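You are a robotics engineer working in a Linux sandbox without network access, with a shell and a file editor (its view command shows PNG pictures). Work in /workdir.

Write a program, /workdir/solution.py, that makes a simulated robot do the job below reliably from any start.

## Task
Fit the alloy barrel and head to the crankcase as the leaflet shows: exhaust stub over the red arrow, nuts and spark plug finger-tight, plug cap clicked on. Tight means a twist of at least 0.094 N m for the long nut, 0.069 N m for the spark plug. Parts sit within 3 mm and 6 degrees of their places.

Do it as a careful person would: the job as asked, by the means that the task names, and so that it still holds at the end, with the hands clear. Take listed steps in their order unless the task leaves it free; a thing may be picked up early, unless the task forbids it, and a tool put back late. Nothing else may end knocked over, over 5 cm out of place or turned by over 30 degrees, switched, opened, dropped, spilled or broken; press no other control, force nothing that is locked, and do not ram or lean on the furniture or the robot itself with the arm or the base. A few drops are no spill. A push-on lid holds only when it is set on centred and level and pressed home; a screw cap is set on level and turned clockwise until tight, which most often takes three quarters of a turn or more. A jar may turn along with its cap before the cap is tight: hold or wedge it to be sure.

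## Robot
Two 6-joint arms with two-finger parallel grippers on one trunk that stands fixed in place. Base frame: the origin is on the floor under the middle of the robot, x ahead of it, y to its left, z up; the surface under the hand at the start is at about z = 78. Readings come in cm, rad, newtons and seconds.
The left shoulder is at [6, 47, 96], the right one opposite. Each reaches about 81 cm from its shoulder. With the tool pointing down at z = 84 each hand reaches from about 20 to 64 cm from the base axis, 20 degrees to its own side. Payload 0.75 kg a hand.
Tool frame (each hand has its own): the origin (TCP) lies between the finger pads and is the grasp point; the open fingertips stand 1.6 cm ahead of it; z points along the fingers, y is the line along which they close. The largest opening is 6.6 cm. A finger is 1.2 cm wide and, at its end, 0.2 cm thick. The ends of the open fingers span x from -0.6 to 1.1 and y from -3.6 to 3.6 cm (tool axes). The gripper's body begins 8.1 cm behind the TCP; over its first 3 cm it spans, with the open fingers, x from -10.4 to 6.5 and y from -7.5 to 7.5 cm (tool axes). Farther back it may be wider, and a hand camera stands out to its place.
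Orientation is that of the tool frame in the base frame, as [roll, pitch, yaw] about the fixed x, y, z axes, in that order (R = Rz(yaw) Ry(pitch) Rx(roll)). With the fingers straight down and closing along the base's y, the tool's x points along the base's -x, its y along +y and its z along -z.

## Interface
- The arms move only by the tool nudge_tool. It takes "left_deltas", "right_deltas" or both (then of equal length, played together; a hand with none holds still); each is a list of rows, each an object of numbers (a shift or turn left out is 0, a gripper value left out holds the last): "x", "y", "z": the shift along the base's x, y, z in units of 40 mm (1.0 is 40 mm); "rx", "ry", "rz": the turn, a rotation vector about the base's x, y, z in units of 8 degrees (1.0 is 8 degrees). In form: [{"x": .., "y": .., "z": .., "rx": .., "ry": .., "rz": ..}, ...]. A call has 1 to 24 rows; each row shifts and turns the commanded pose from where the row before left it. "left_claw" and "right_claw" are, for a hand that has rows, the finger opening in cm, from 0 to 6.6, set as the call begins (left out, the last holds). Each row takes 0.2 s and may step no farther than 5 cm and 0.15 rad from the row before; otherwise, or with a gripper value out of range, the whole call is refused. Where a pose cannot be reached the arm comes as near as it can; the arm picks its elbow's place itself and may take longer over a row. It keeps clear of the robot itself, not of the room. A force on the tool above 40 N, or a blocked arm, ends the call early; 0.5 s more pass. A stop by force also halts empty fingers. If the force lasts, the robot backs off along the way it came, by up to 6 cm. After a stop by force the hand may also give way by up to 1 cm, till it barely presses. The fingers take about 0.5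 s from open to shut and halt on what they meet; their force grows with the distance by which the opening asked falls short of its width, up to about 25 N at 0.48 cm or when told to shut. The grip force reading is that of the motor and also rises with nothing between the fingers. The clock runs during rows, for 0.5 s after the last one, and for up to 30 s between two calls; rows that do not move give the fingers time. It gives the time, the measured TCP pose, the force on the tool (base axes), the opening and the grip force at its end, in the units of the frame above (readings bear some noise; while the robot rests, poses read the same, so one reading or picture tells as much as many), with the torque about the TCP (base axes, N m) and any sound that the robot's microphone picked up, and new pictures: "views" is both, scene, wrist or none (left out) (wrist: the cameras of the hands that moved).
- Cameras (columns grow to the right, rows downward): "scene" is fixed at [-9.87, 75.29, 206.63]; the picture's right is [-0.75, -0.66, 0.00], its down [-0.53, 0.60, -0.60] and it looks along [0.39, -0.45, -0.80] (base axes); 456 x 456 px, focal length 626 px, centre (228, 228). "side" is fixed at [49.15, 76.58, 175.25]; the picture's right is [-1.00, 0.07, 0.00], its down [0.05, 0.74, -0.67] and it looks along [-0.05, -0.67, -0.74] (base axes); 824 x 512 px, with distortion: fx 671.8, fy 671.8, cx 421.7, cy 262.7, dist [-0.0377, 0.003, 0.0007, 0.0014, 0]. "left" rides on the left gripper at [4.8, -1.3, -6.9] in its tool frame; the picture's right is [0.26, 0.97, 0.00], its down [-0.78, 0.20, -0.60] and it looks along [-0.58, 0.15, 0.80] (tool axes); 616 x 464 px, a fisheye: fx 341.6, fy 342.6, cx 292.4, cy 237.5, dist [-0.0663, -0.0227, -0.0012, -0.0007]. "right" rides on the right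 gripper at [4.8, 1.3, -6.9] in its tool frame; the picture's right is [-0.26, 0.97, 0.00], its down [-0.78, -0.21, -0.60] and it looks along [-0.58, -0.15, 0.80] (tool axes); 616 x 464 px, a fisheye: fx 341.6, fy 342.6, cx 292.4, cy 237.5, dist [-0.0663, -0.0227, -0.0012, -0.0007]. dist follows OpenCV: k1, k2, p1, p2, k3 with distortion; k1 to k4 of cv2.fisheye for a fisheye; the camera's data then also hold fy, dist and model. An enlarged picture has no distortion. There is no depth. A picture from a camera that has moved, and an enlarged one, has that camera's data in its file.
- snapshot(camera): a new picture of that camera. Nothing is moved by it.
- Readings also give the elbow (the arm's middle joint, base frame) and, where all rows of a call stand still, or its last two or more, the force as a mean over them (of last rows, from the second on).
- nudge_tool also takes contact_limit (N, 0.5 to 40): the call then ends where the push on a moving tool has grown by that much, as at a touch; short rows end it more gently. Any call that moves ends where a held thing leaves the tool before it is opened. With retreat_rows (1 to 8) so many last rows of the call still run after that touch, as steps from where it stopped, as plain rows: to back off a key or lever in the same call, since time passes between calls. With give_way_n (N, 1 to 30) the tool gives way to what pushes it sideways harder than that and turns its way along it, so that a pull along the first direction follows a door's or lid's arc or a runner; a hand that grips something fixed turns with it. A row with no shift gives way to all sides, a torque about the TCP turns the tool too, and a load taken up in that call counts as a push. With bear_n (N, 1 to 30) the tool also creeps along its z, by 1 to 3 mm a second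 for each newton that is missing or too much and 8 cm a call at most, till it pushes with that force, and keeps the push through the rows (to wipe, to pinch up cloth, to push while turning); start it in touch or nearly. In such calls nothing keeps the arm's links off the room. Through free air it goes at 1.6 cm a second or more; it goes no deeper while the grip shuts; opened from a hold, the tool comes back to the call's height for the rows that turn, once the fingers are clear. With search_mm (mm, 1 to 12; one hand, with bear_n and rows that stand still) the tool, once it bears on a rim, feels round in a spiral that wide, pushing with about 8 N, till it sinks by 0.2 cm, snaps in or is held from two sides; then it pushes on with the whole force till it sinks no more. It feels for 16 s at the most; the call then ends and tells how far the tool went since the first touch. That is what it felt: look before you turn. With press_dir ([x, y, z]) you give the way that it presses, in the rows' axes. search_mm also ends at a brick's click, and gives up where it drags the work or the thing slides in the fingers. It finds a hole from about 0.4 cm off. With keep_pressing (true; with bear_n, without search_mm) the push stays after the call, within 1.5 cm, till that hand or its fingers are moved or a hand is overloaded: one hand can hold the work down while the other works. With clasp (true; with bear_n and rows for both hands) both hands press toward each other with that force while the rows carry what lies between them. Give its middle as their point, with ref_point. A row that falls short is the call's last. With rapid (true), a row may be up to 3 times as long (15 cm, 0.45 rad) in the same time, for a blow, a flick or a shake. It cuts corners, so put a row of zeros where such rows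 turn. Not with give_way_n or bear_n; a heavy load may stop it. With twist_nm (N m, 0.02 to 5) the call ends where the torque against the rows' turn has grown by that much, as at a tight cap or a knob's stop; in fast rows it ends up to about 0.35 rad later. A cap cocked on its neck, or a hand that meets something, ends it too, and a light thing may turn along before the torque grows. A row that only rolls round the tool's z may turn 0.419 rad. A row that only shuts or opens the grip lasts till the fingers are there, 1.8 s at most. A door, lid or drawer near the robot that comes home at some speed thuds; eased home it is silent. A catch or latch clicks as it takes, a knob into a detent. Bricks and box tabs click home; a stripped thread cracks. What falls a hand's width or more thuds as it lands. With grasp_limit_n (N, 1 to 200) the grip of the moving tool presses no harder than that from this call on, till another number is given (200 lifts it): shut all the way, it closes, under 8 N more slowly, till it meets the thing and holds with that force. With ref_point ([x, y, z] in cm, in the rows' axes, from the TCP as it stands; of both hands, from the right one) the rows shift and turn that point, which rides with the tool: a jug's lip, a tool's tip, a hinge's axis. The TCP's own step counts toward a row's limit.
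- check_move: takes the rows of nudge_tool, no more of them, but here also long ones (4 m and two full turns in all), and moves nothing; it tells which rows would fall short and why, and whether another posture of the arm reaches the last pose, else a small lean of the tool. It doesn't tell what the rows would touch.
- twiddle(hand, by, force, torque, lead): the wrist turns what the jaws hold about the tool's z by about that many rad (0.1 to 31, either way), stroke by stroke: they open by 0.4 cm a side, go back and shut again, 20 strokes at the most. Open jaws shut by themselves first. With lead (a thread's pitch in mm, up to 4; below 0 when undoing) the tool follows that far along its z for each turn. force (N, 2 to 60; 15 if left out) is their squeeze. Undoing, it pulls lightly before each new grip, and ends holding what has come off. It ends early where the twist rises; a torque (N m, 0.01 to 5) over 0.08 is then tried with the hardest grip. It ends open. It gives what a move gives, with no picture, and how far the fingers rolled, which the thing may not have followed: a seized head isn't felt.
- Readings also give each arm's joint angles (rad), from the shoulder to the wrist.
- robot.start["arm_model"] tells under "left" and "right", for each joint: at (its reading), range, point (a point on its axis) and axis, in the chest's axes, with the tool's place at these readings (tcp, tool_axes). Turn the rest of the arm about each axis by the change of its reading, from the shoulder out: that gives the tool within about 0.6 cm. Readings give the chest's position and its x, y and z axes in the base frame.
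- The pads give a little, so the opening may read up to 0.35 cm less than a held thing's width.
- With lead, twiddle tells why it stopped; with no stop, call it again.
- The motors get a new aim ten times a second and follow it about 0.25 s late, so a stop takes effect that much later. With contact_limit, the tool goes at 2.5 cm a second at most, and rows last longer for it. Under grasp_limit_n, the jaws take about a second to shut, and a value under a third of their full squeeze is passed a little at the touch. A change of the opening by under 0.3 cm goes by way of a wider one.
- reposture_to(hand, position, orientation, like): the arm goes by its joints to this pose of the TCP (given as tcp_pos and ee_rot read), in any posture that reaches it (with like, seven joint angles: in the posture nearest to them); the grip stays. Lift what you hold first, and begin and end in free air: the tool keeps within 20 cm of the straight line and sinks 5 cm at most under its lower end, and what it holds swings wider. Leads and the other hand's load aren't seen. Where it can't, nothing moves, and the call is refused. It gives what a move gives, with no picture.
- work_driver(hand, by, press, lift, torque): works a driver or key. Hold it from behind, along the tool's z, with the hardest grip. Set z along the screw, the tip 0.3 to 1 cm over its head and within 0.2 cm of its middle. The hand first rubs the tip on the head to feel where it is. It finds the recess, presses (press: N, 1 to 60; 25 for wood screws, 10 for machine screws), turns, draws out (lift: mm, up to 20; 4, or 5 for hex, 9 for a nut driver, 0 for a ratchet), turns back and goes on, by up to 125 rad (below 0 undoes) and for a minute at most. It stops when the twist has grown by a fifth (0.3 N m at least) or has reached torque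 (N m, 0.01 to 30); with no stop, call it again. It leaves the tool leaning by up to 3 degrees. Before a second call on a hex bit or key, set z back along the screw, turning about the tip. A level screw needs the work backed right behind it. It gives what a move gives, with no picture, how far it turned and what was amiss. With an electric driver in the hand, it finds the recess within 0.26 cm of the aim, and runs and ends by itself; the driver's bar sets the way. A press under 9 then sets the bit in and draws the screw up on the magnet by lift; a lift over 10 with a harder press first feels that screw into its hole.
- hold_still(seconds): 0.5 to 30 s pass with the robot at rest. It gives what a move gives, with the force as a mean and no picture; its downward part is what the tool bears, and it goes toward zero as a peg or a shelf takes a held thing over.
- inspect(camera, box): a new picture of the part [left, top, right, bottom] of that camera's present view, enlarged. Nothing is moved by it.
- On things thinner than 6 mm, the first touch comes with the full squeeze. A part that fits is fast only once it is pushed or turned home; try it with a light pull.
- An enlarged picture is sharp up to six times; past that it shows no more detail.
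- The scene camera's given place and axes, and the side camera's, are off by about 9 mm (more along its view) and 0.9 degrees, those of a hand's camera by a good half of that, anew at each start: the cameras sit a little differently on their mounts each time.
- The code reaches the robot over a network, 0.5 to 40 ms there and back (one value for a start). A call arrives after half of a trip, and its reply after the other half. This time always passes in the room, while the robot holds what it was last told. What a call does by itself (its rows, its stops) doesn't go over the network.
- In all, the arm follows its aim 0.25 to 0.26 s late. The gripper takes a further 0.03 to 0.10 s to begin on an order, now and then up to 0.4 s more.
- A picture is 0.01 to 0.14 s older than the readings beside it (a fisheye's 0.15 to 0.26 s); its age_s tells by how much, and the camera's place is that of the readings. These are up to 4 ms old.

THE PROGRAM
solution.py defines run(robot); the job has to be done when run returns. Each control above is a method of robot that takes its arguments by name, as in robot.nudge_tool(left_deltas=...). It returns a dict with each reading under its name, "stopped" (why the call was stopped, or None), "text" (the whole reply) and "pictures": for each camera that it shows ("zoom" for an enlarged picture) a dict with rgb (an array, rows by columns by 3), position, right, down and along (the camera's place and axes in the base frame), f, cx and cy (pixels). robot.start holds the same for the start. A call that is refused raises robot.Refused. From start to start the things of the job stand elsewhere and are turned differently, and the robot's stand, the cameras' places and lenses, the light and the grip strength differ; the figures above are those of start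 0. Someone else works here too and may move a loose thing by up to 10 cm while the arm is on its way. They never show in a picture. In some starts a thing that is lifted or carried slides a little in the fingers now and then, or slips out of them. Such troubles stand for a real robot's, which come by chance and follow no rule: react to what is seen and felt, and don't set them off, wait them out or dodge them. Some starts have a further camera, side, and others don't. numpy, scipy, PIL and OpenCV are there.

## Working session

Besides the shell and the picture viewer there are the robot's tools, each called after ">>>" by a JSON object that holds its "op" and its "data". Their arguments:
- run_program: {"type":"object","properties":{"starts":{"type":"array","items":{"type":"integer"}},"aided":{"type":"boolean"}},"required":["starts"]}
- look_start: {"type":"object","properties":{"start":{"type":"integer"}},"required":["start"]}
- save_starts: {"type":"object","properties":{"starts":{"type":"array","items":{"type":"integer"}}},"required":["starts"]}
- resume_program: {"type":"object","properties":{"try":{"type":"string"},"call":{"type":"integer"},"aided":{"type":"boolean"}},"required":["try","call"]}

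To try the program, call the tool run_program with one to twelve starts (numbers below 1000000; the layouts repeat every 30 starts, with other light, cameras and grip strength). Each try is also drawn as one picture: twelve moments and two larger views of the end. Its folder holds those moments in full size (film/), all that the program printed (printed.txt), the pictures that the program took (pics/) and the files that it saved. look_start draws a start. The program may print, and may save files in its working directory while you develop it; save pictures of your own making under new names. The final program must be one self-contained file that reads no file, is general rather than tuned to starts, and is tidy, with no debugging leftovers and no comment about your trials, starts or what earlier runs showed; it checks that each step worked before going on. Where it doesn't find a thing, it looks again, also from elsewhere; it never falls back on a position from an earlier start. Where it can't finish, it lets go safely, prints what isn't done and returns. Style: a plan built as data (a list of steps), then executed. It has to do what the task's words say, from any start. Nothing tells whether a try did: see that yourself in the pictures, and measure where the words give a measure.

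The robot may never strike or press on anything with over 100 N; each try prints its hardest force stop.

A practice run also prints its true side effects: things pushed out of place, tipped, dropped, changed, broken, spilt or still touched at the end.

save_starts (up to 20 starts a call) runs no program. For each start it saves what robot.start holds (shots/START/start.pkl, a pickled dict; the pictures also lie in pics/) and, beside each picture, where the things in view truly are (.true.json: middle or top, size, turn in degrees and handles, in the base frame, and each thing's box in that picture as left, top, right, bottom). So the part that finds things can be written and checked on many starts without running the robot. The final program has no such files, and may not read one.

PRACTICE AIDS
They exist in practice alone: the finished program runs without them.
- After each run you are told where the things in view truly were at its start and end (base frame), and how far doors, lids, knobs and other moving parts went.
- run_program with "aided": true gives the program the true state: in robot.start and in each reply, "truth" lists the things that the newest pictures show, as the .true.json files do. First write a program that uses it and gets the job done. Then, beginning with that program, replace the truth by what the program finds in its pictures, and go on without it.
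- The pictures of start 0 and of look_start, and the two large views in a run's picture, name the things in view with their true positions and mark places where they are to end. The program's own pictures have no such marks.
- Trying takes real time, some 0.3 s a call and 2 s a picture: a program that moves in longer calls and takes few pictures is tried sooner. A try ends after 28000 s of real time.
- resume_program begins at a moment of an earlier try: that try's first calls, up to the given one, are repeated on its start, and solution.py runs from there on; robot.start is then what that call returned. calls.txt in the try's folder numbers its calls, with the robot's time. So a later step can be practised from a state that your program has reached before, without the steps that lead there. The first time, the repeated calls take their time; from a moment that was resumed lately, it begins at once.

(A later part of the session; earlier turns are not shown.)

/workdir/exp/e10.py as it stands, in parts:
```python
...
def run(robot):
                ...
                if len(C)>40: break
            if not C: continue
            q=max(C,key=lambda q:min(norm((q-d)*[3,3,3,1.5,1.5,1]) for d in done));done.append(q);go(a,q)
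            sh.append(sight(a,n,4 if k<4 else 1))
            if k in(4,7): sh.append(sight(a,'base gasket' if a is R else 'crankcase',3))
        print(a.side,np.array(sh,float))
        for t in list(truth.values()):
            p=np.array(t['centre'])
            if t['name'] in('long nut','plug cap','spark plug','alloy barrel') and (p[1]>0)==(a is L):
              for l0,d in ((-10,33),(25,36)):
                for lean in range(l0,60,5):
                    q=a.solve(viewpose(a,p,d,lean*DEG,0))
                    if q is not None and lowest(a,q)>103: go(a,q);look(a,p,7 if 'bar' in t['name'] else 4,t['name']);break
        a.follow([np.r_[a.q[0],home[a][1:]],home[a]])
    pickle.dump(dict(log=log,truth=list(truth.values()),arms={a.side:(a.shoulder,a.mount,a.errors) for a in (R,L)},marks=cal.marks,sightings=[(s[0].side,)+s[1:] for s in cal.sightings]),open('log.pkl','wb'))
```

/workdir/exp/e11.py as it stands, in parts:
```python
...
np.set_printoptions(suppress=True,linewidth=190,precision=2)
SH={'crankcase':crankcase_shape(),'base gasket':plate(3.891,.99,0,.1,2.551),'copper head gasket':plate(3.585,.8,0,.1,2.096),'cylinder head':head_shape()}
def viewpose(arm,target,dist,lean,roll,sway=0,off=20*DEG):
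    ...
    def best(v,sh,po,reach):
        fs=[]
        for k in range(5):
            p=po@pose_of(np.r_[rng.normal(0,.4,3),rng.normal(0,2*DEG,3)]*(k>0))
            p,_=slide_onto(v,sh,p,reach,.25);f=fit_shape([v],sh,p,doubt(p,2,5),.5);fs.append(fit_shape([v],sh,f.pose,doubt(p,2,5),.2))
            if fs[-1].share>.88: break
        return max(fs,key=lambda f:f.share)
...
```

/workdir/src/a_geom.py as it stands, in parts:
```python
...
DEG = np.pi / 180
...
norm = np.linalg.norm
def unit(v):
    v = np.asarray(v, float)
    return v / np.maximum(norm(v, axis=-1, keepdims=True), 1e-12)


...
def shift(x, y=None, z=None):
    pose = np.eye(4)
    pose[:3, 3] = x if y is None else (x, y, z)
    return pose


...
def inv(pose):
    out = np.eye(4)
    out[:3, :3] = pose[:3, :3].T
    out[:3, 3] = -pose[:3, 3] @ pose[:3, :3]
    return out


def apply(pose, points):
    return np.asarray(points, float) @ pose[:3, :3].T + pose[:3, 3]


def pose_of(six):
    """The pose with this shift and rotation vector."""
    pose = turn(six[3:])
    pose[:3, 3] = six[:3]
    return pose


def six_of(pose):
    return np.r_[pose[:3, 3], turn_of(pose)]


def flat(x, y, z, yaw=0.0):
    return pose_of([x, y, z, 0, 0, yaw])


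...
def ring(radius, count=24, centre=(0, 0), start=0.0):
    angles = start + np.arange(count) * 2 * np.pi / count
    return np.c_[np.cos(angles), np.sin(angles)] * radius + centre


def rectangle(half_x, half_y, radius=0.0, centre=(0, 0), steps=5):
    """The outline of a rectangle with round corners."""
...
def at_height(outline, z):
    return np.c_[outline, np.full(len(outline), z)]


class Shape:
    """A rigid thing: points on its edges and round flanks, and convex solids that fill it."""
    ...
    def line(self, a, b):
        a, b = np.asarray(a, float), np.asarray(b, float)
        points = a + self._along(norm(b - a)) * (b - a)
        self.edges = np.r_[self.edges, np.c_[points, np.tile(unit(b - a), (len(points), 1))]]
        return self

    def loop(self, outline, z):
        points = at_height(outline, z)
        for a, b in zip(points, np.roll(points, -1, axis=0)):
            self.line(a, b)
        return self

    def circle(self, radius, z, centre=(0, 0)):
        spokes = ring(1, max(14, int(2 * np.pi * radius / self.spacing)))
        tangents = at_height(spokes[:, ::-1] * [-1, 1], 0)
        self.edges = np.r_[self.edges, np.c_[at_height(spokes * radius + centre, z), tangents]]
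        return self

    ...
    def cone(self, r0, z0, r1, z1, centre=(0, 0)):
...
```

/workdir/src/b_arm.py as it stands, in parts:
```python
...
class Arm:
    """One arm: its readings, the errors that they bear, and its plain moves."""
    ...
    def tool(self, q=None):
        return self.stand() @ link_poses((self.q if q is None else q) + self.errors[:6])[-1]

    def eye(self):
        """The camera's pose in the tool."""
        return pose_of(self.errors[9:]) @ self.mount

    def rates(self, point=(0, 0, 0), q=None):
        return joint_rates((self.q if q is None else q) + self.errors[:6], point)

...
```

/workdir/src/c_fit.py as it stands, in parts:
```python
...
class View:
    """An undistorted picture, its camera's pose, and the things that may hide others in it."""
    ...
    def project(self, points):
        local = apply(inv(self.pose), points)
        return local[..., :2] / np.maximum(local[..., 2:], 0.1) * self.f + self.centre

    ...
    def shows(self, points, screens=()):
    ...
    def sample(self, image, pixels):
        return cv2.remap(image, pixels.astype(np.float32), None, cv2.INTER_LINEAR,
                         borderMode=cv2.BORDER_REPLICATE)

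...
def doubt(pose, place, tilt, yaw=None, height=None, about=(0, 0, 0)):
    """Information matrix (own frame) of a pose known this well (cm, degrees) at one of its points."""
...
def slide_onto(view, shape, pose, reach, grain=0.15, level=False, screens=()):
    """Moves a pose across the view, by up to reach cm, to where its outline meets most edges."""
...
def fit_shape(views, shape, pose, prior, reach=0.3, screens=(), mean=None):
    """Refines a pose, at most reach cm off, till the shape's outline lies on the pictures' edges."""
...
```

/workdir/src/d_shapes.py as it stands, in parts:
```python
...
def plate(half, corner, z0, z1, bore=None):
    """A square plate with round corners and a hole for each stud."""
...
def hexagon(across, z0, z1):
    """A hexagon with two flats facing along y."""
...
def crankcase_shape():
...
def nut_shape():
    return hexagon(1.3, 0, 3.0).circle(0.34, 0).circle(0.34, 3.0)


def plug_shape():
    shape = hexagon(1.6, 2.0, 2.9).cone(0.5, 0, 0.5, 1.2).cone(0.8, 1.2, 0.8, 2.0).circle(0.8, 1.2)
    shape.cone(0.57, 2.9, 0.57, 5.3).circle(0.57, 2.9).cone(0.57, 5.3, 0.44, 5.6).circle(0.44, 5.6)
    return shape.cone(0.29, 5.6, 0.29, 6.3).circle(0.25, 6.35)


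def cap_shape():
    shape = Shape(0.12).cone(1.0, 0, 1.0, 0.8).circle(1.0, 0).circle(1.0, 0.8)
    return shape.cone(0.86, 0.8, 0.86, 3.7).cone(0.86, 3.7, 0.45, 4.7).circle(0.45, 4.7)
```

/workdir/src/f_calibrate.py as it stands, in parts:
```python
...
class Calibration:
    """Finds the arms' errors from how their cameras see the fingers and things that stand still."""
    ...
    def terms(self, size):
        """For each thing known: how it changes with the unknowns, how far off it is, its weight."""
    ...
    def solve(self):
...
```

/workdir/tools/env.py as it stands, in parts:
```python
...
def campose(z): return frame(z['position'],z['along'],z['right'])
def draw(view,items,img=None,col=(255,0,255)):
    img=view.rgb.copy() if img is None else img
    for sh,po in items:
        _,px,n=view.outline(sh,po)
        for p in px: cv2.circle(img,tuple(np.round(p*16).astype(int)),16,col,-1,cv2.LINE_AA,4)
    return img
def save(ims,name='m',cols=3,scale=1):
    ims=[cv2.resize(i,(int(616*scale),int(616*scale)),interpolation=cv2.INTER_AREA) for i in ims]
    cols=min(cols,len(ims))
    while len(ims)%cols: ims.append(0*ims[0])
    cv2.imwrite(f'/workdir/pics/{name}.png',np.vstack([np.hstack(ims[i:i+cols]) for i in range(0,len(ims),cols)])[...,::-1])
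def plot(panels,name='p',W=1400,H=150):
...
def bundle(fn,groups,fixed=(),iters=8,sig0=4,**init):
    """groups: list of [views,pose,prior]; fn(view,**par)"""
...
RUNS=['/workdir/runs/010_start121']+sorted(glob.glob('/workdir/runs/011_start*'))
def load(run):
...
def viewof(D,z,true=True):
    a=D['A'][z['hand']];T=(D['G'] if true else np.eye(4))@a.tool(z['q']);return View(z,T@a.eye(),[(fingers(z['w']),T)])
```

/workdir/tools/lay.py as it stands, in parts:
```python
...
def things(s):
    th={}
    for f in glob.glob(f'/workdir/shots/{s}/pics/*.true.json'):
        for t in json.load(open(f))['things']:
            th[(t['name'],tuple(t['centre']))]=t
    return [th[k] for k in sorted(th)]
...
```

```bash
cd /workdir; export OMP_NUM_THREADS=1 OPENBLAS_NUM_THREADS=1; cat > exp/k7.py <<'E'
exec(open('/workdir/tools/env.py').read())
P={j:[] for j in range(6)}
for run in sorted(glob.glob('runs/012_start*')):
    D=pickle.load(open(run+'/log.pkl','rb'));a=Arm.__new__(Arm);a.shoulder,a.mount,a.errors=D['arms']['right'];M=D['marks']['cylinder head'][0]
    for j in range(6):
        Z=[z for z in D['log'] if z.get('j')==j and z['share']>.8 and z['count']>300];X=[];Y=[];Rm=[]
        m=M@pose_of(np.median([six_of(inv(M)@z['fit']) for z in Z],0))
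        for z in Z:
            r=six_of(inv(m)@z['fit']);J=np.kron(np.eye(2),m[:3,:3].T)@a.rates(apply(inv(a.tool(z['q'])),m[:3,3]),z['q'])[:,j]
            e=J@z['W']@r/(J@z['W']@J);X.append(z['q'][j]);Y.append(e*57.3);Rm.append(r-J*e)
        P[j].append((X,Y));print(run,j,len(Z),np.std(Rm,0)*[10,10,10,57,57,57],min(X),max(X))
plot([(f'q{j}',P[j]) for j in range(6)],W=1000)
E
python exp/k7.py
```

```text
runs/012_start120 0 14 [0.37 0.05 0.33 0.3  0.22 0.08] -0.05821658409422178 0.7378340117653769
runs/012_start120 1 17 [0.35 0.17 0.35 0.1  0.1  0.05] -0.3751090989698091 0.0422287449931559
runs/012_start120 2 17 [0.16 0.15 0.37 0.1  0.1  0.04] 1.4614089401684707 1.9133174292956567
runs/012_start120 3 25 [0.54 0.18 0.36 0.21 0.07 0.05] -0.5809263764430403 0.6108803145403092
runs/012_start120 4 21 [0.07 0.16 0.28 0.13 0.03 0.05] 1.4619676557941463 2.072660477508422
runs/012_start120 5 41 [1.24 1.29 0.31 0.34 0.55 0.1 ] -2.9039839706619754 2.9045388122368543
runs/012_start135 0 17 [0.76 0.33 0.19 0.29 0.2  0.05] -0.1413466290597944 0.6629704247724255
runs/012_start135 1 17 [0.24 0.17 0.18 0.22 0.06 0.07] -0.3580153817110177 0.06631207617445387
runs/012_start135 2 17 [0.31 0.44 0.18 0.1  0.1  0.04] 1.4306809978546364 1.89221052543468
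runs/012_start135 3 25 [1.36 0.92 0.27 0.21 0.2  0.11] -0.6512969840709757 0.5452143840821441
runs/012_start135 4 21 [0.51 0.78 0.24 0.2  0.07 0.03] 1.4657682959375329 2.0866482995461446
runs/012_start135 5 35 [0.41 0.46 0.28 0.25 0.11 0.04] -2.8046842358684927 3.0055740672780447
```

View /workdir/pics/p.png

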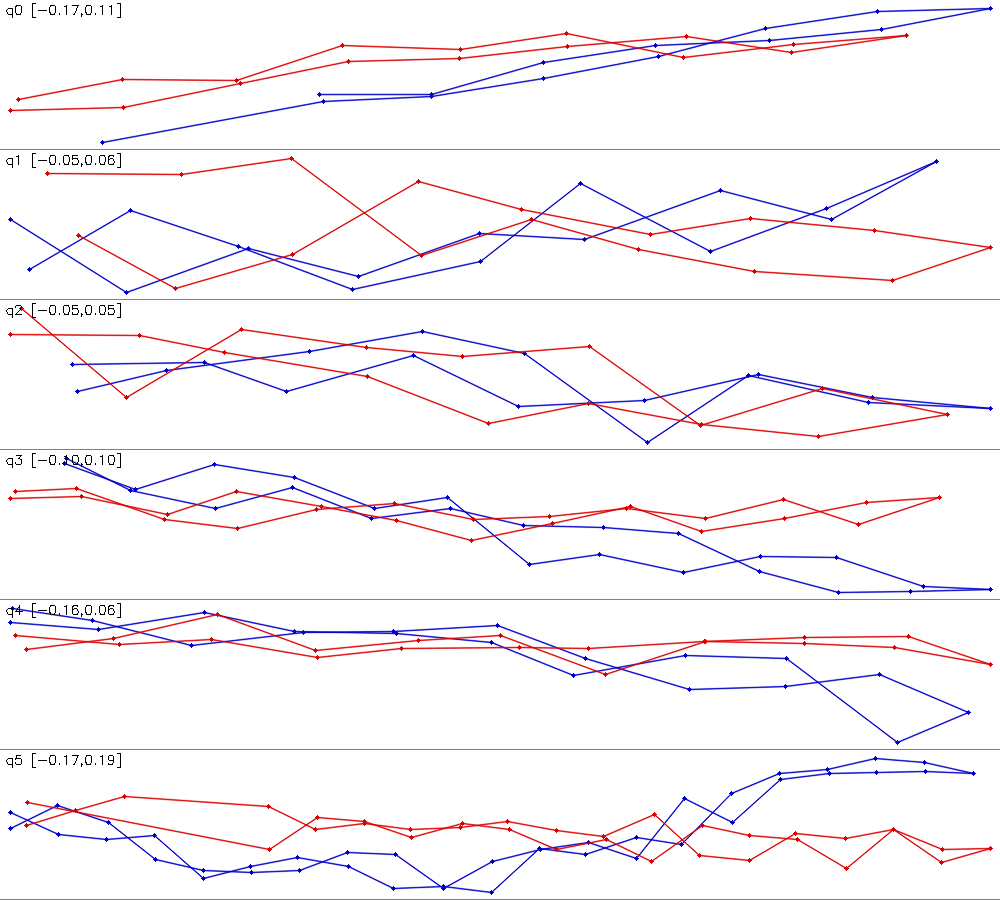

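```bash
cd /workdir; export OMP_NUM_THREADS=1 OPENBLAS_NUM_THREADS=1; cat > exp/k8.py <<'E'
exec(open('/workdir/tools/env.py').read())
for run in sorted(glob.glob('runs/012_start*')):
    D=pickle.load(open(run+'/log.pkl','rb'));a=Arm.__new__(Arm);a.shoulder,a.mount,a.errors=D['arms']['right'];c=Calibration([a]);e0=a.errors.copy()
    c.marks={'h':[D['marks']['cylinder head'][0],79.2]}
    c.sightings=[(a,)+s[1:] for s in D['sightings'] if s[2] is None]+[(a,z['q'],'h',inv(z['pose'])@z['fit'],z['W']) for z in D['log'] if 'j' in z and z['share']>.8 and z['count']>300]
    c.solve();R=np.array([t[1] for t in c.terms(21)][:-1]);sc=np.r_[[57.3]*6,[1]*6,[57.3]*3]
    print(e0*sc,'\n',a.errors*sc,'\n',np.median(c.misses),R.std(0)*[10,10,10,57,57,57],R[:2]*[10,10,10,57,57,57])
E
python exp/k8.py
cat > exp/v7.py <<'E'
exec(open('/workdir/tools/env.py').read())
D=load(RUNS[3]);save([z['rgb'][::-1,::-1] for z in D['log'] if z['tag']=='tile'],'m',4,.7)
E
python exp/v7.py
```

```text
[-0.7   0.04 -0.27 -0.77  1.81  4.65  0.15 -0.18 -0.5   0.14 -0.35  0.11  0.35 -0.33  0.3 ] 
 [ 0.36  0.26 -0.01 -0.85  1.61  4.58 -0.32  0.04  0.15  0.09 -0.35  0.21  0.11  0.14  0.18] 
 1.5976781848418602 [0.25 0.16 0.37 0.24 0.18 0.06] [[-1.6  -0.34  2.71 -0.32 -0.02 -0.37]
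 [-0.38 -0.1   0.15 -0.27  0.11 -0.15]]
[-0.24  0.05 -0.55  3.16  1.61 -1.88  0.03 -0.05 -0.44 -0.49  0.    0.3   0.04  0.05  0.14] 
 [-1.37  0.45 -0.31  3.37  1.33 -2.54  0.07 -0.67  0.17 -0.48 -0.    0.31  0.15  0.11  0.2 ] 
 1.5834125817516844 [0.19 0.18 0.29 0.23 0.13 0.06] [[-0.3  -0.09  1.07 -0.31 -0.26 -0.26]
 [-0.06 -0.02  0.44 -0.21 -0.06 -0.1 ]]
```

View /workdir/pics/m.png

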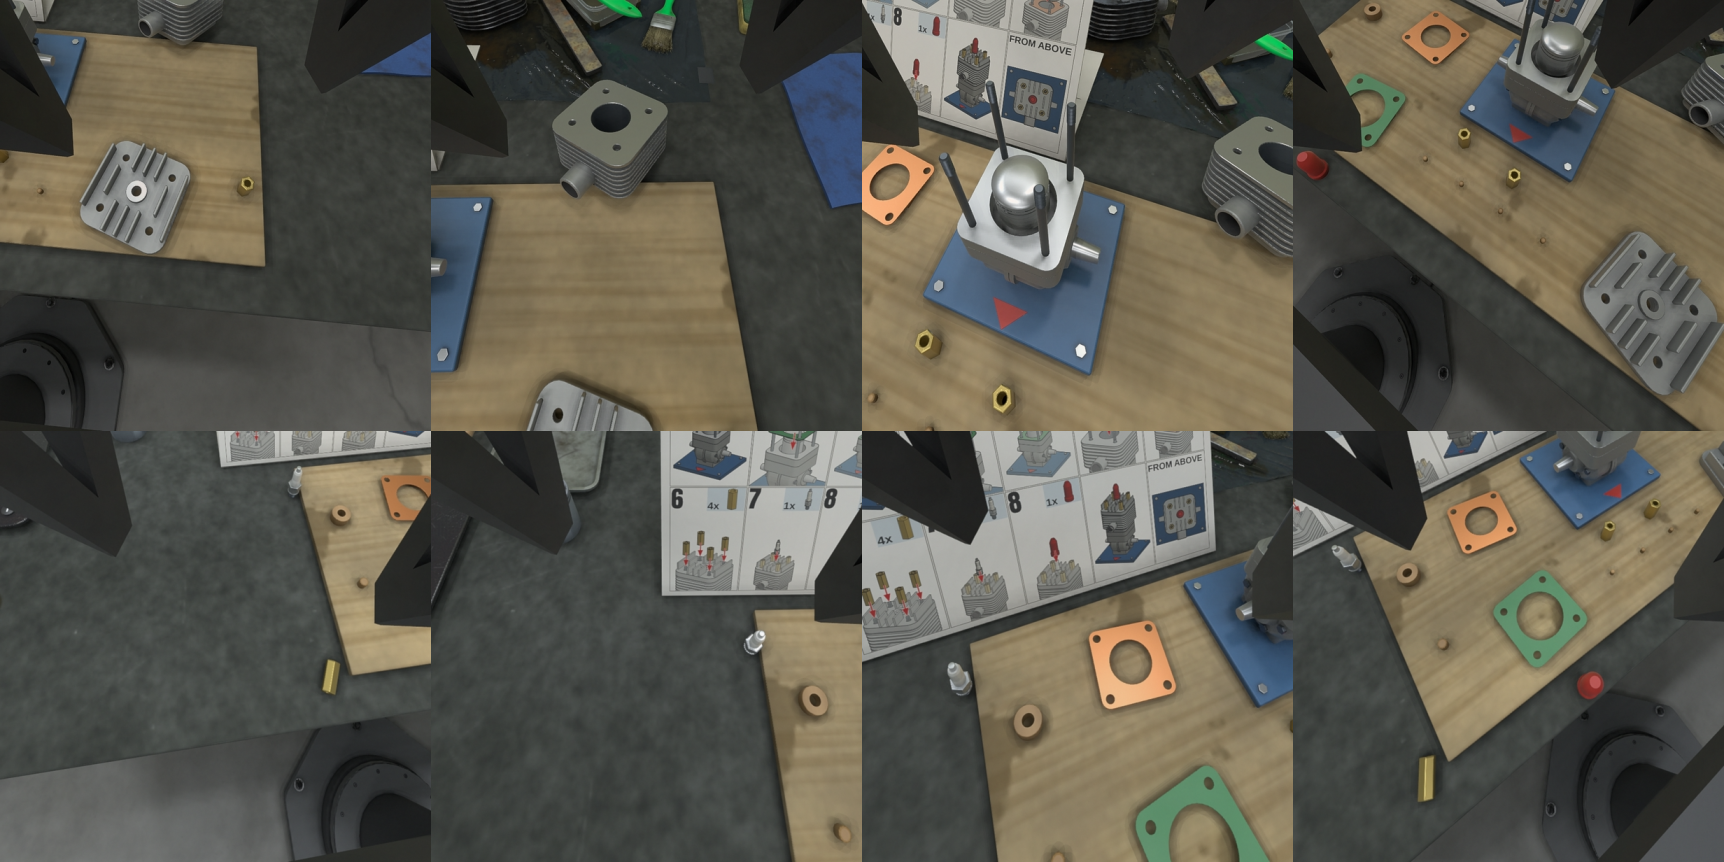

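```bash
cd /workdir; export OMP_NUM_THREADS=1 OPENBLAS_NUM_THREADS=1
cat > exp/v8.py <<'E'
exec(open('/workdir/tools/env.py').read())
ims=[]
for run in (RUNS[3],RUNS[1]):
    D=load(run);b=[t for t in D['truth'] if 'board' in t['name']][0];B=flat(*b['centre'][:2],0,(b['yaw']+90)*DEG);S=13;print(b)
    Y,X=np.meshgrid(np.arange(50*S,-52*S,-1)/S,np.arange(28*S,-22*S,-1)/S)
    P=apply(B,np.stack([X,Y,np.where((abs(X)<13.5)&(abs(Y)<31.5),79.2,78)],-1));best=np.zeros(X.shape);im=np.zeros(X.shape+(3,),np.uint8)
    for z in D['log']:
        if z['tag']!='tile': continue
        v=viewof(D,z);ok=v.shows(P[::4,::4].reshape(-1,3)).reshape(P[::4,::4].shape[:2]);ok=cv2.resize(cv2.erode(ok.astype(np.uint8),None),X.shape[::-1]);w=unit(v.pose[:3,3]-P)[...,2]*ok
        m=w>best;im[m]=v.sample(v.rgb,v.project(P))[m];best[m]=w[m]
    im=(255*(im/255.)**.7).astype(np.uint8);g=im.copy()
    for k in range(-50,51,5): cv2.line(g,((50-k)*S,0),((50-k)*S,999),(255,255,255));cv2.putText(im,str(k),((50-k)*S+2,12),0,.4,(255,0,0))
    for k in range(-20,28,5): cv2.line(g,(0,(28-k)*S),(1999,(28-k)*S),(255,255,255));cv2.putText(im,str(k),(2,(28-k)*S-2),0,.4,(255,0,0))
    ims.append(cv2.addWeighted(im,.7,g,.3,0))
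cv2.imwrite('pics/m.png',np.vstack(ims)[...,::-1])
sys.path.insert(0,'tools');import lay
seen={}
for s in range(30):
    th=lay.things(s);b=[t for t in th if 'board' in t['name']][0]
    for t in th:
        if t['name'] not in('long nut','plug cap','spark plug','crankcase','alloy barrel','cylinder head'): seen.setdefault(t['name'],[]).append(list(np.subtract(t['centre'],b['centre']))+t['size']+[t.get('yaw',0)])
for k,v in seen.items(): print(k,len(v),np.min(v,0),np.max(v,0))
E
python exp/v8.py
```

```text
{'name': 'engine parts board', 'centre': [44.0, -11.0, 79.3], 'size': [63.0, 27.0, 2.6], 'yaw': -90.0, 'tilt': 0, 'foot_top_z': [78.0, 80.6]}
{'name': 'engine parts board', 'centre': [54.0, -11.0, 79.3], 'size': [63.0, 27.0, 2.6], 'yaw': -90.0, 'tilt': 0, 'foot_top_z': [78.0, 80.6]}Traceback (most recent call last):
  File "/workdir/exp/v8.py", line 21, in <module>
    if t['name'] not in('long nut','plug cap','spark plug','crankcase','alloy barrel','cylinder head'): seen.setdefault(t['name'],[]).append(list(np.subtract(t['centre'],b['centre']))+t['size']+[t.get('yaw',0)])
                                                                                                                                                                                        ~^^^^^^^^
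KeyError: 'size'
```

View /workdir/pics/m.png

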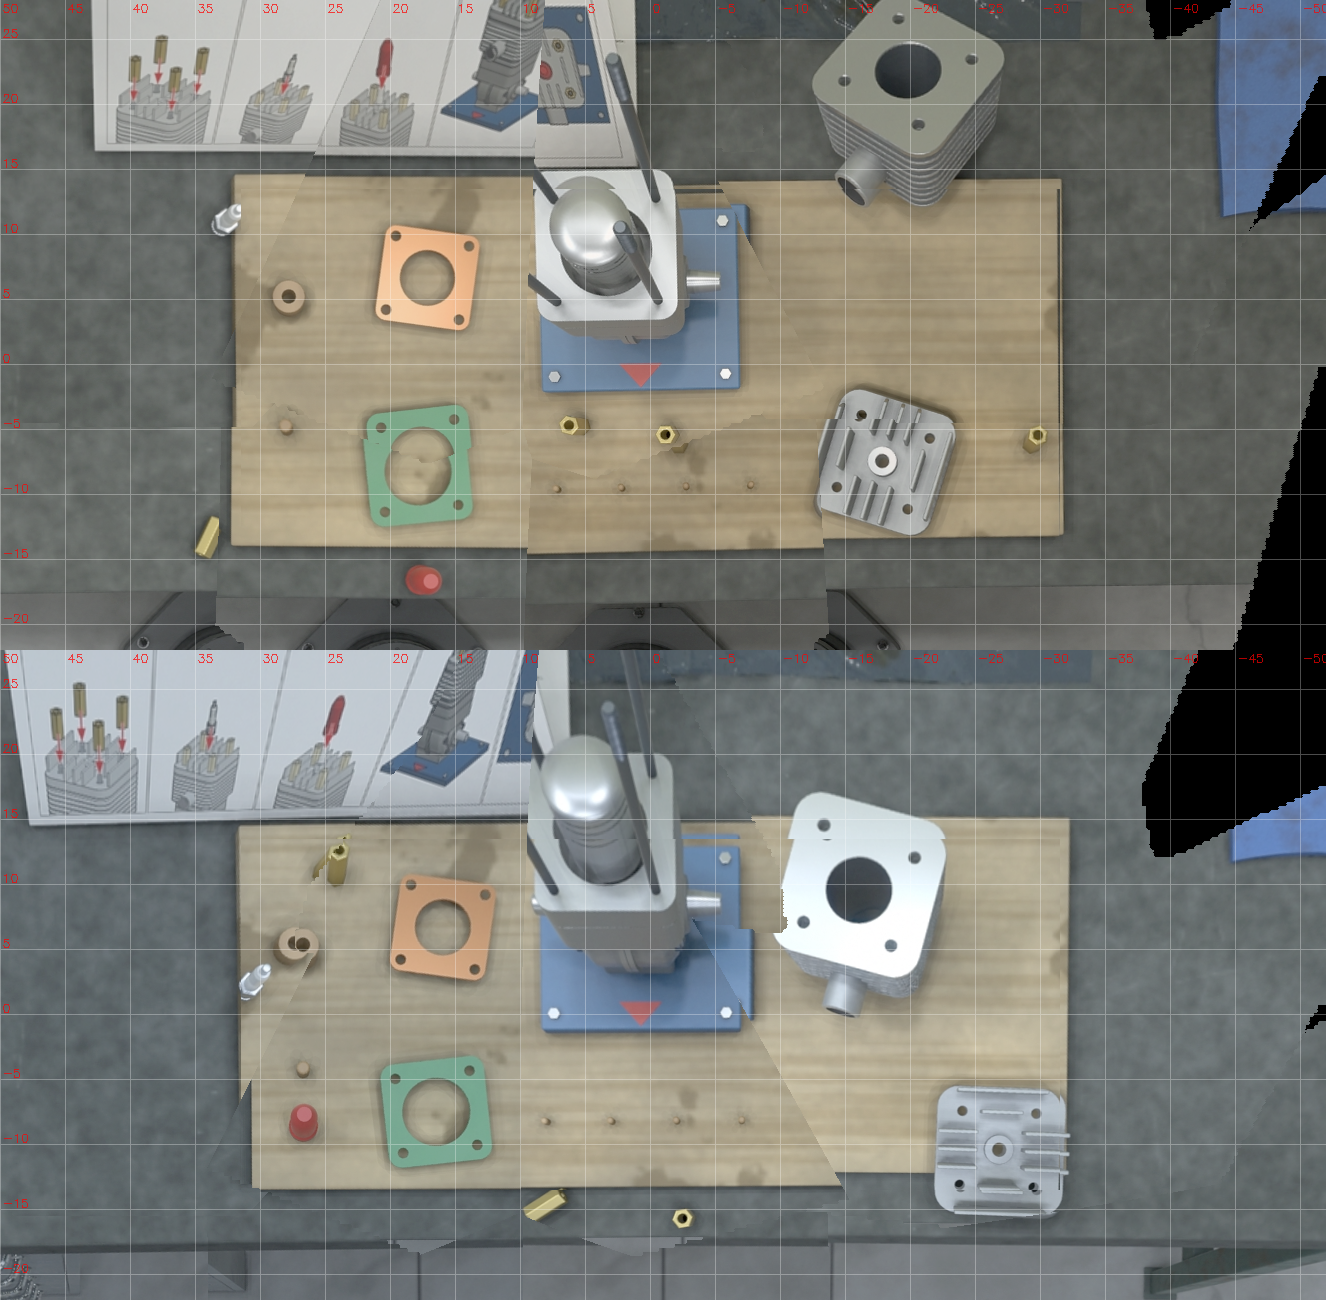

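```bash
cd /workdir; export OMP_NUM_THREADS=1 OPENBLAS_NUM_THREADS=1; cat > exp/v9.py <<'E'
exec(open('/workdir/tools/env.py').read())
C={'base gasket':[],'copper head gasket':[]}
for run in ['007_start29','007_start19','007_start28']:
    tr,log=pickle.load(open(f'runs/{run}/log.pkl','rb'))
    for i,p,I,s in pickle.load(open(f'runs/{run}/fits.pkl','rb')):
        z=log[i]
        if z['tag'] in C and s>.85: c=inv(p)@campose(z);C[z['tag']].append((unit(c[:3,3])[2],i,z,c))
for run in RUNS:
    for i,z in enumerate(load(run)['log']):
        if z['tag'] in C and z['share']>.85: c=inv(z['rel']);C[z['tag']].append((unit(c[:3,3])[2],i,z,c))
ims=[]
for n,yaw in (('base gasket',-84),('copper head gasket',-98)):
    for e,i,z,c in sorted(C[n],key=lambda x:x[0])[:9:3]:
        G=flat(0,0,.8,yaw*DEG);v=View(z,G@c,[(plate(3.89 if yaw==-84 else 3.585,1,0,.1),G)]);s=Shape(.15);print(e,unit(v.pose[:3,3]))
        for k in (1,-1):
            o=rectangle(1.8,.45,centre=(0,k*3.0));s.loop(o,0).loop(o,.8)
        ims.append(draw(v,[(s,np.eye(4))])[::-1,::-1])
save(ims,'m',3,.75)
E
python exp/v9.py
cat > exp/d12.py <<'E'
exec(open('/workdir/tools/env.py').read())
def plug(v,rt=.5,z1=1.1,rw=.8,z3=1.9,ac=1.6,z4=2.8,rc=.57,rc2=.57,z5=5.2,rc3=.44,z6=5.6,rm=.29,top=6.4,rtop=.25):
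    return hexagon(ac,z3,z4).cone(rt,0.1,rt,z1).circle(rt,0.05).cone(rw,z1,rw,z3).circle(rw,z1).cone(rc,z4,rc2,z5).cone(rc2,z5,rc3,z6).circle(rc3,z6).cone(rm,z6,rm,top-.1).circle(rtop,top).circle(rc,z4)
def cap(v,rs=1.,z1=.8,rb=.86,z2=3.8,rt=.45,top=4.9):
    return Shape(.12).cone(rs,0,rs,z1).circle(rs,0).circle(rs,z1).cone(rb,z1,rb,z2).cone(rb,z2,rt,top).circle(rt,top)
def nut(v,ac=1.3,top=3.,hole=.34,z0=0.): return hexagon(ac,z0,top).circle(hole,3.)
G={'spark plug':[],'plug cap':[],'long nut':[]};FN=dict(zip(G,(plug,cap,nut)))
for run in RUNS:
    D=load(run)
    for z in D['log']:
        if z['tag'] in G and len(G[z['tag']])<20:
            t=min(D['truth'],key=lambda t:norm(t['centre']-z['p']))
            if t.get('tilt'): continue
            v=viewof(D,z);sh=FN[z['tag']](v);fs=[]
            for d in (0,30):
                p,_=slide_onto(v,sh,flat(*t['centre'][:2],t['foot_top_z'][0],(t['yaw']+d)*DEG),1.5,.06);fs.append(fit_shape([v],sh,p,doubt(p,.05,.1),.1))
            f=max(fs,key=lambda f:f.share)
            if f.share>.6: G[z['tag']].append([[v],f.pose,doubt(f.pose,.03,.1)])
ims=[]
for n in G:
    print(len(G[n]));par,d=bundle(FN[n],G[n],iters=8,sig0=7)
    ims+=[draw(g[0][0],[(FN[n](0,**par),g[1])])[::-1,::-1] for g in sorted(G[n],key=lambda g:unit(g[0][0].pose[:3,3]-g[1][:3,3])[2])[:2]]
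save(ims,'m2',3,.75)
E
python exp/d12.py
```

```text
0.45791035037535033 [-0.09 -0.88  0.47]
0.5582851999434035 [-0.12 -0.81  0.57]
0.6006308121193693 [-0.2  -0.77  0.61]
0.7343283077813176 [-0.12  0.66  0.74]
0.7624464446601763 [-0.45  0.45  0.77]
0.7709678058674663 [0.01 0.63 0.78]
12
plug rt=0.378, z1=1.260(±0.03), rw=0.793, z3=1.872(±0.03), ac=1.593, z4=2.774(±0.03), rc=0.562, rc2=0.554, z5=5.242(±0.03), rc3=0.318, z6=6.086(±0.03), rm=0.238, top=6.298(±0.03), rtop=0.246 match 0.76
1
cap rs=1.075, z1=0.730(±0.03), rb=0.938, z2=3.800(±0.18), rt=0.490, top=4.793(±0.04) match 0.83
15
nut ac=1.292, top=2.951, hole=0.355, z0=0.025 match 0.62
```

View /workdir/pics/m.png

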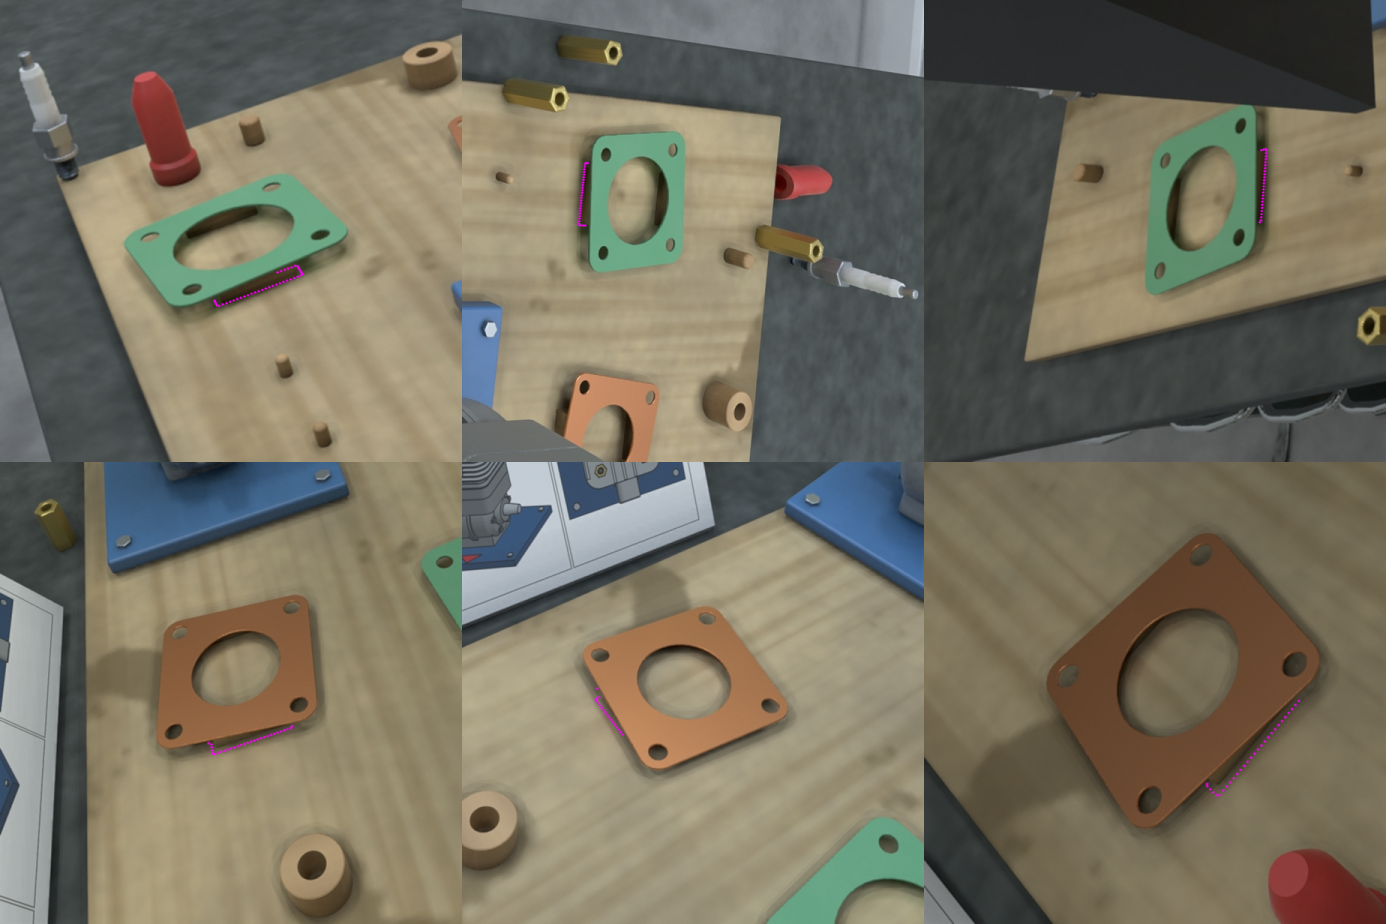

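View /workdir/pics/m2.png

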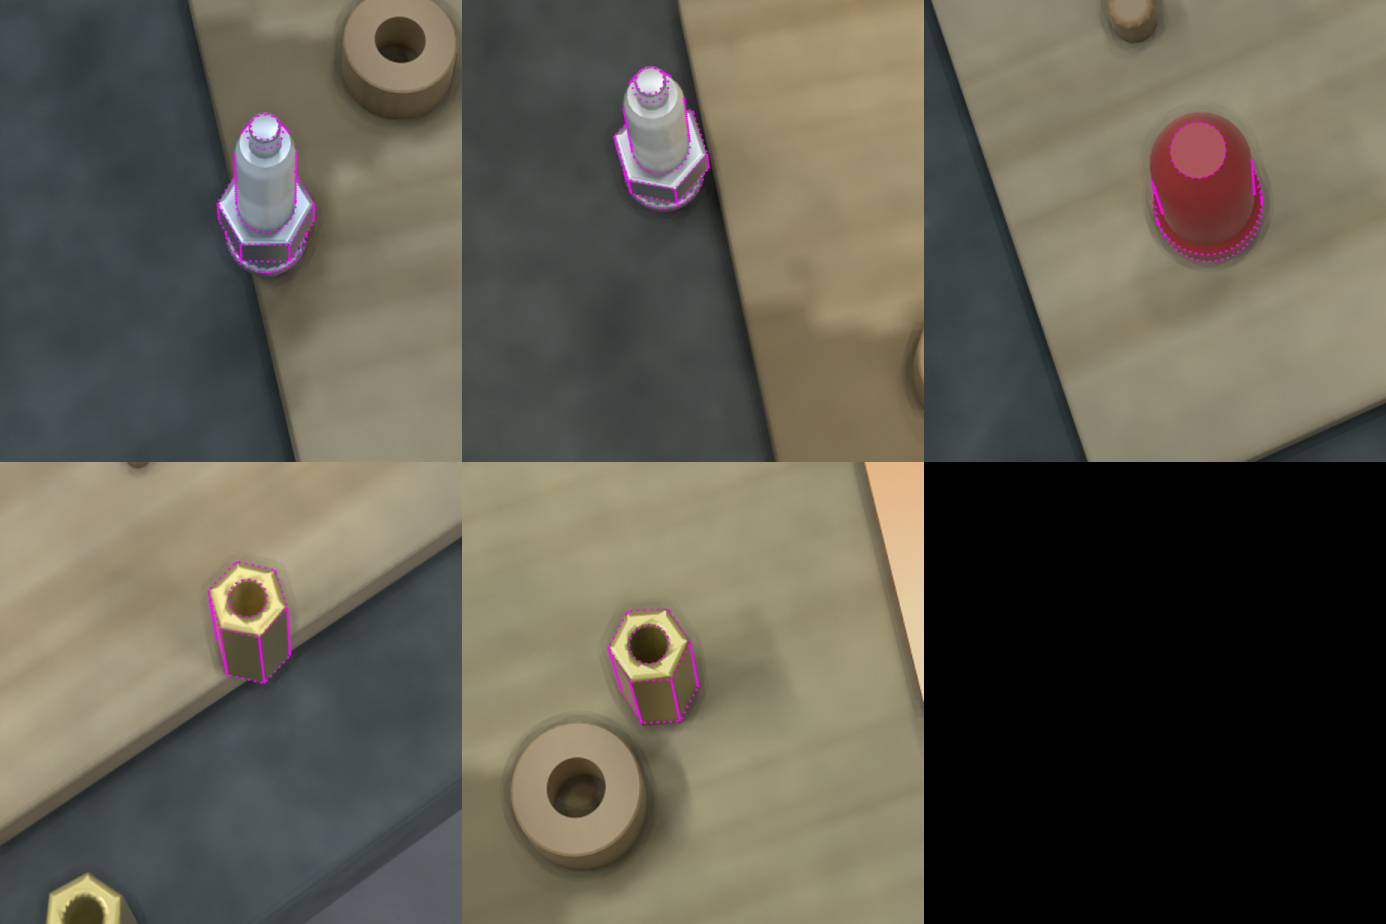

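```bash
cd /workdir; export OMP_NUM_THREADS=1 OPENBLAS_NUM_THREADS=1
cat > exp/c1.py <<'E'
exec(open('/workdir/tools/env.py').read())
def chroma(rgb):
    l=np.log(cv2.GaussianBlur(rgb,(0,0),1).astype(np.float32)+8);return np.stack([l[...,0]-l[...,1],l[...,1]-l[...,2],rgb[...,1]],-1)
def inside(v,pts):
    m=np.zeros(v.rgb.shape[:2],np.uint8);cv2.fillConvexPoly(m,cv2.convexHull(v.project(pts).astype(np.int32)),1);return cv2.erode(m,None,iterations=3)>0
im=np.full((900,1400,3),255,np.uint8);rng=np.random.default_rng(0)
COL=dict(wood=(150,110,60),table=(0,0,0),nut=(230,200,0),cap=(255,0,0),plug=(255,0,255),bg=(0,200,0),cg=(255,128,0),blue=(0,0,255),head=(0,200,200));ALL={k:[] for k in COL}
for run in RUNS:
    D=load(run);b=[t for t in D['truth'] if 'board' in t['name']][0];B=flat(*b['centre'][:2],0,0)
    for hand in('right','left'):
        S={k:[] for k in COL}
        for z in D['log']:
            if z['hand']!=hand: continue
            v=viewof(D,z);c=chroma(z['rgb']);tag=z['tag']
            if tag=='tile':
                for n,P in (('wood',np.c_[rng.uniform(-13,13,999),rng.uniform(-31,31,999),np.full(999,79.2)]),('table',np.c_[rng.uniform(-13,10,300),rng.uniform(33,42,300)*rng.choice([-1,1],300),np.full(300,78)])):
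                    P=apply(B,P);px=v.project(P[v.shows(P)]).astype(int);S[n].append(c[px[:,1],px[:,0]])
            elif tag in('long nut','plug cap','spark plug'):
                t=min(D['truth'],key=lambda t:norm(t['centre']-z['p']))
                if t.get('tilt'): continue
                n,sh={'long nut':('nut',nut_shape()),'plug cap':('cap',cap_shape().circle(.86,3.8)),'spark plug':('plug',plug_shape())}[tag]
                p,s=max((slide_onto(v,sh,flat(*t['centre'][:2],t['foot_top_z'][0],(t['yaw']+d)*DEG),1.5,.06) for d in(0,30)),key=lambda x:x[1])
                if s>.25: S[n].append(c[inside(v,apply(p,sh.corners*[.8,.8,.8]+[0,0,.4]))])
            elif z.get('share',0)>.85 and tag!='fingers':
                p=v.pose@z['rel'];n,P={'base gasket':('bg',at_height(ring(3.1,200),.1)),'copper head gasket':('cg',at_height(ring(2.9,200),.1)),'crankcase':('blue',np.c_[np.tile(np.linspace(2.2,5.5,50),2)*np.repeat([1,-1],50),np.full(100,-6),np.full(100,.9)]),'cylinder head':('head',at_height(rng.uniform(-4,4,(200,2)),1.15))}[tag]
                P=apply(p,P);px=v.project(P[v.shows(P,[(crankcase_shape(),p@shift(0,0,-.2))] if n=='blue' else [])]).astype(int);S[n].append(c[px[:,1],px[:,0]])
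        S={k:np.concatenate(v) for k,v in S.items() if v and len(np.concatenate(v))};w=np.median(S['wood'],0);t=np.median(S['table'],0)
        if run in RUNS[:6]: print(run[-3:],hand,'wood',w,'table',t,'nut',np.median(S['nut'],0) if 'nut' in S else '')
        for k,a in S.items():
            a=a-np.r_[w[:2]-[.13,.36],0];ALL[k].append(a[rng.integers(0,len(a),300)]/[1,1,w[2]])
for k,a in ALL.items():
    a=np.concatenate(a);print(k,np.percentile(a,[3,25,50,75,97],axis=0).T.ravel())
    for u,v,_ in a[::2]: cv2.circle(im,(int(500+u*600),int(600-v*500)),1,COL[k],-1)
for k in range(-8,16,2): cv2.putText(im,str(k/10),(500+60*k,600),0,.4,(0,0,0));cv2.putText(im,str(k/10),(500,600-50*k),0,.4,(0,0,0))
cv2.line(im,(500,0),(500,900),(0,0,0));cv2.line(im,(0,600),(1400,600),(0,0,0));cv2.imwrite('pics/p.png',cv2.resize(im[...,::-1],None,fx=.8,fy=.8,interpolation=cv2.INTER_AREA))
E
python exp/c1.py
```

```text
121 right wood [  0.06   0.16 126.  ] table [-0.08 -0.03 68.  ] nut [  0.11   0.41 106.  ]
121 left wood [  0.05   0.18 139.  ] table [-0.1  -0.03 76.  ] nut [  0.1    0.43 103.  ]
120 right wood [  0.05   0.18 133.  ] table [-0.09 -0.01 77.  ] nut 
120 left wood [  0.04   0.17 127.  ] table [-0.11 -0.04 70.  ] nut 
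122 right wood [  0.03   0.2  141.  ] table [-0.12  0.   86.  ] nut 
122 left wood [  0.05   0.22 142.  ] table [-0.1   0.01 78.  ] nut [ 0.1   0.48 88.  ]
125 right wood [  0.11   0.27 113.  ] table [-0.03  0.07 61.  ] nut [ 0.16  0.52 89.  ]
125 left wood [  0.1    0.25 126.  ] table [-0.05  0.04 71.  ] nut 
127 right wood [  0.08   0.2  142.  ] table [-0.07  0.   80.  ] nut [ 0.08  0.46 90.  ]
127 left wood [  0.16   0.25 131.  ] table [ 0.01  0.05 70.  ] nut 
129 right wood [  0.1    0.23 149.  ] table [-0.05  0.04 80.  ] nut 
129 left wood [  0.09   0.24 141.  ] table [-0.06  0.03 79.  ] nut [  0.13   0.47 107.  ]
wood [-0.31  0.12  0.13  0.14  0.29 -0.14  0.34  0.36  0.37  0.45  0.48  0.87  1.    1.08  1.29]
table [-0.03 -0.02 -0.02 -0.01  0.    0.14  0.15  0.16  0.16  0.18  0.45  0.52  0.55  0.58  0.64]
nut [0.11 0.13 0.16 0.2  0.25 0.46 0.57 0.61 0.7  0.97 0.37 0.58 0.75 1.22 1.64]
cap [0.68 0.73 0.91 1.   1.06 0.12 0.15 0.2  0.24 0.31 0.27 0.31 0.37 0.62 0.77]
plug [-0.01 -0.    0.01  0.02  0.07  0.08  0.1   0.12  0.14  0.22  0.57  0.92  1.07  1.22  1.59]
bg [-0.38 -0.37 -0.36 -0.35 -0.33  0.36  0.37  0.38  0.39  0.4   1.01  1.11  1.15  1.18  1.24]
cg [0.22 0.38 0.4  0.4  0.41 0.38 0.46 0.48 0.51 0.54 0.67 0.9  1.07 1.23 1.54]
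blue [-0.37 -0.33 -0.28 -0.22 -0.17 -0.18 -0.17 -0.14 -0.11 -0.08  0.64  0.73  0.78  0.83  0.94]
head [-0.01 -0.01 -0.    0.    0.03  0.09  0.1   0.11  0.13  0.17  0.46  0.67  1.03  1.26  1.58]
```

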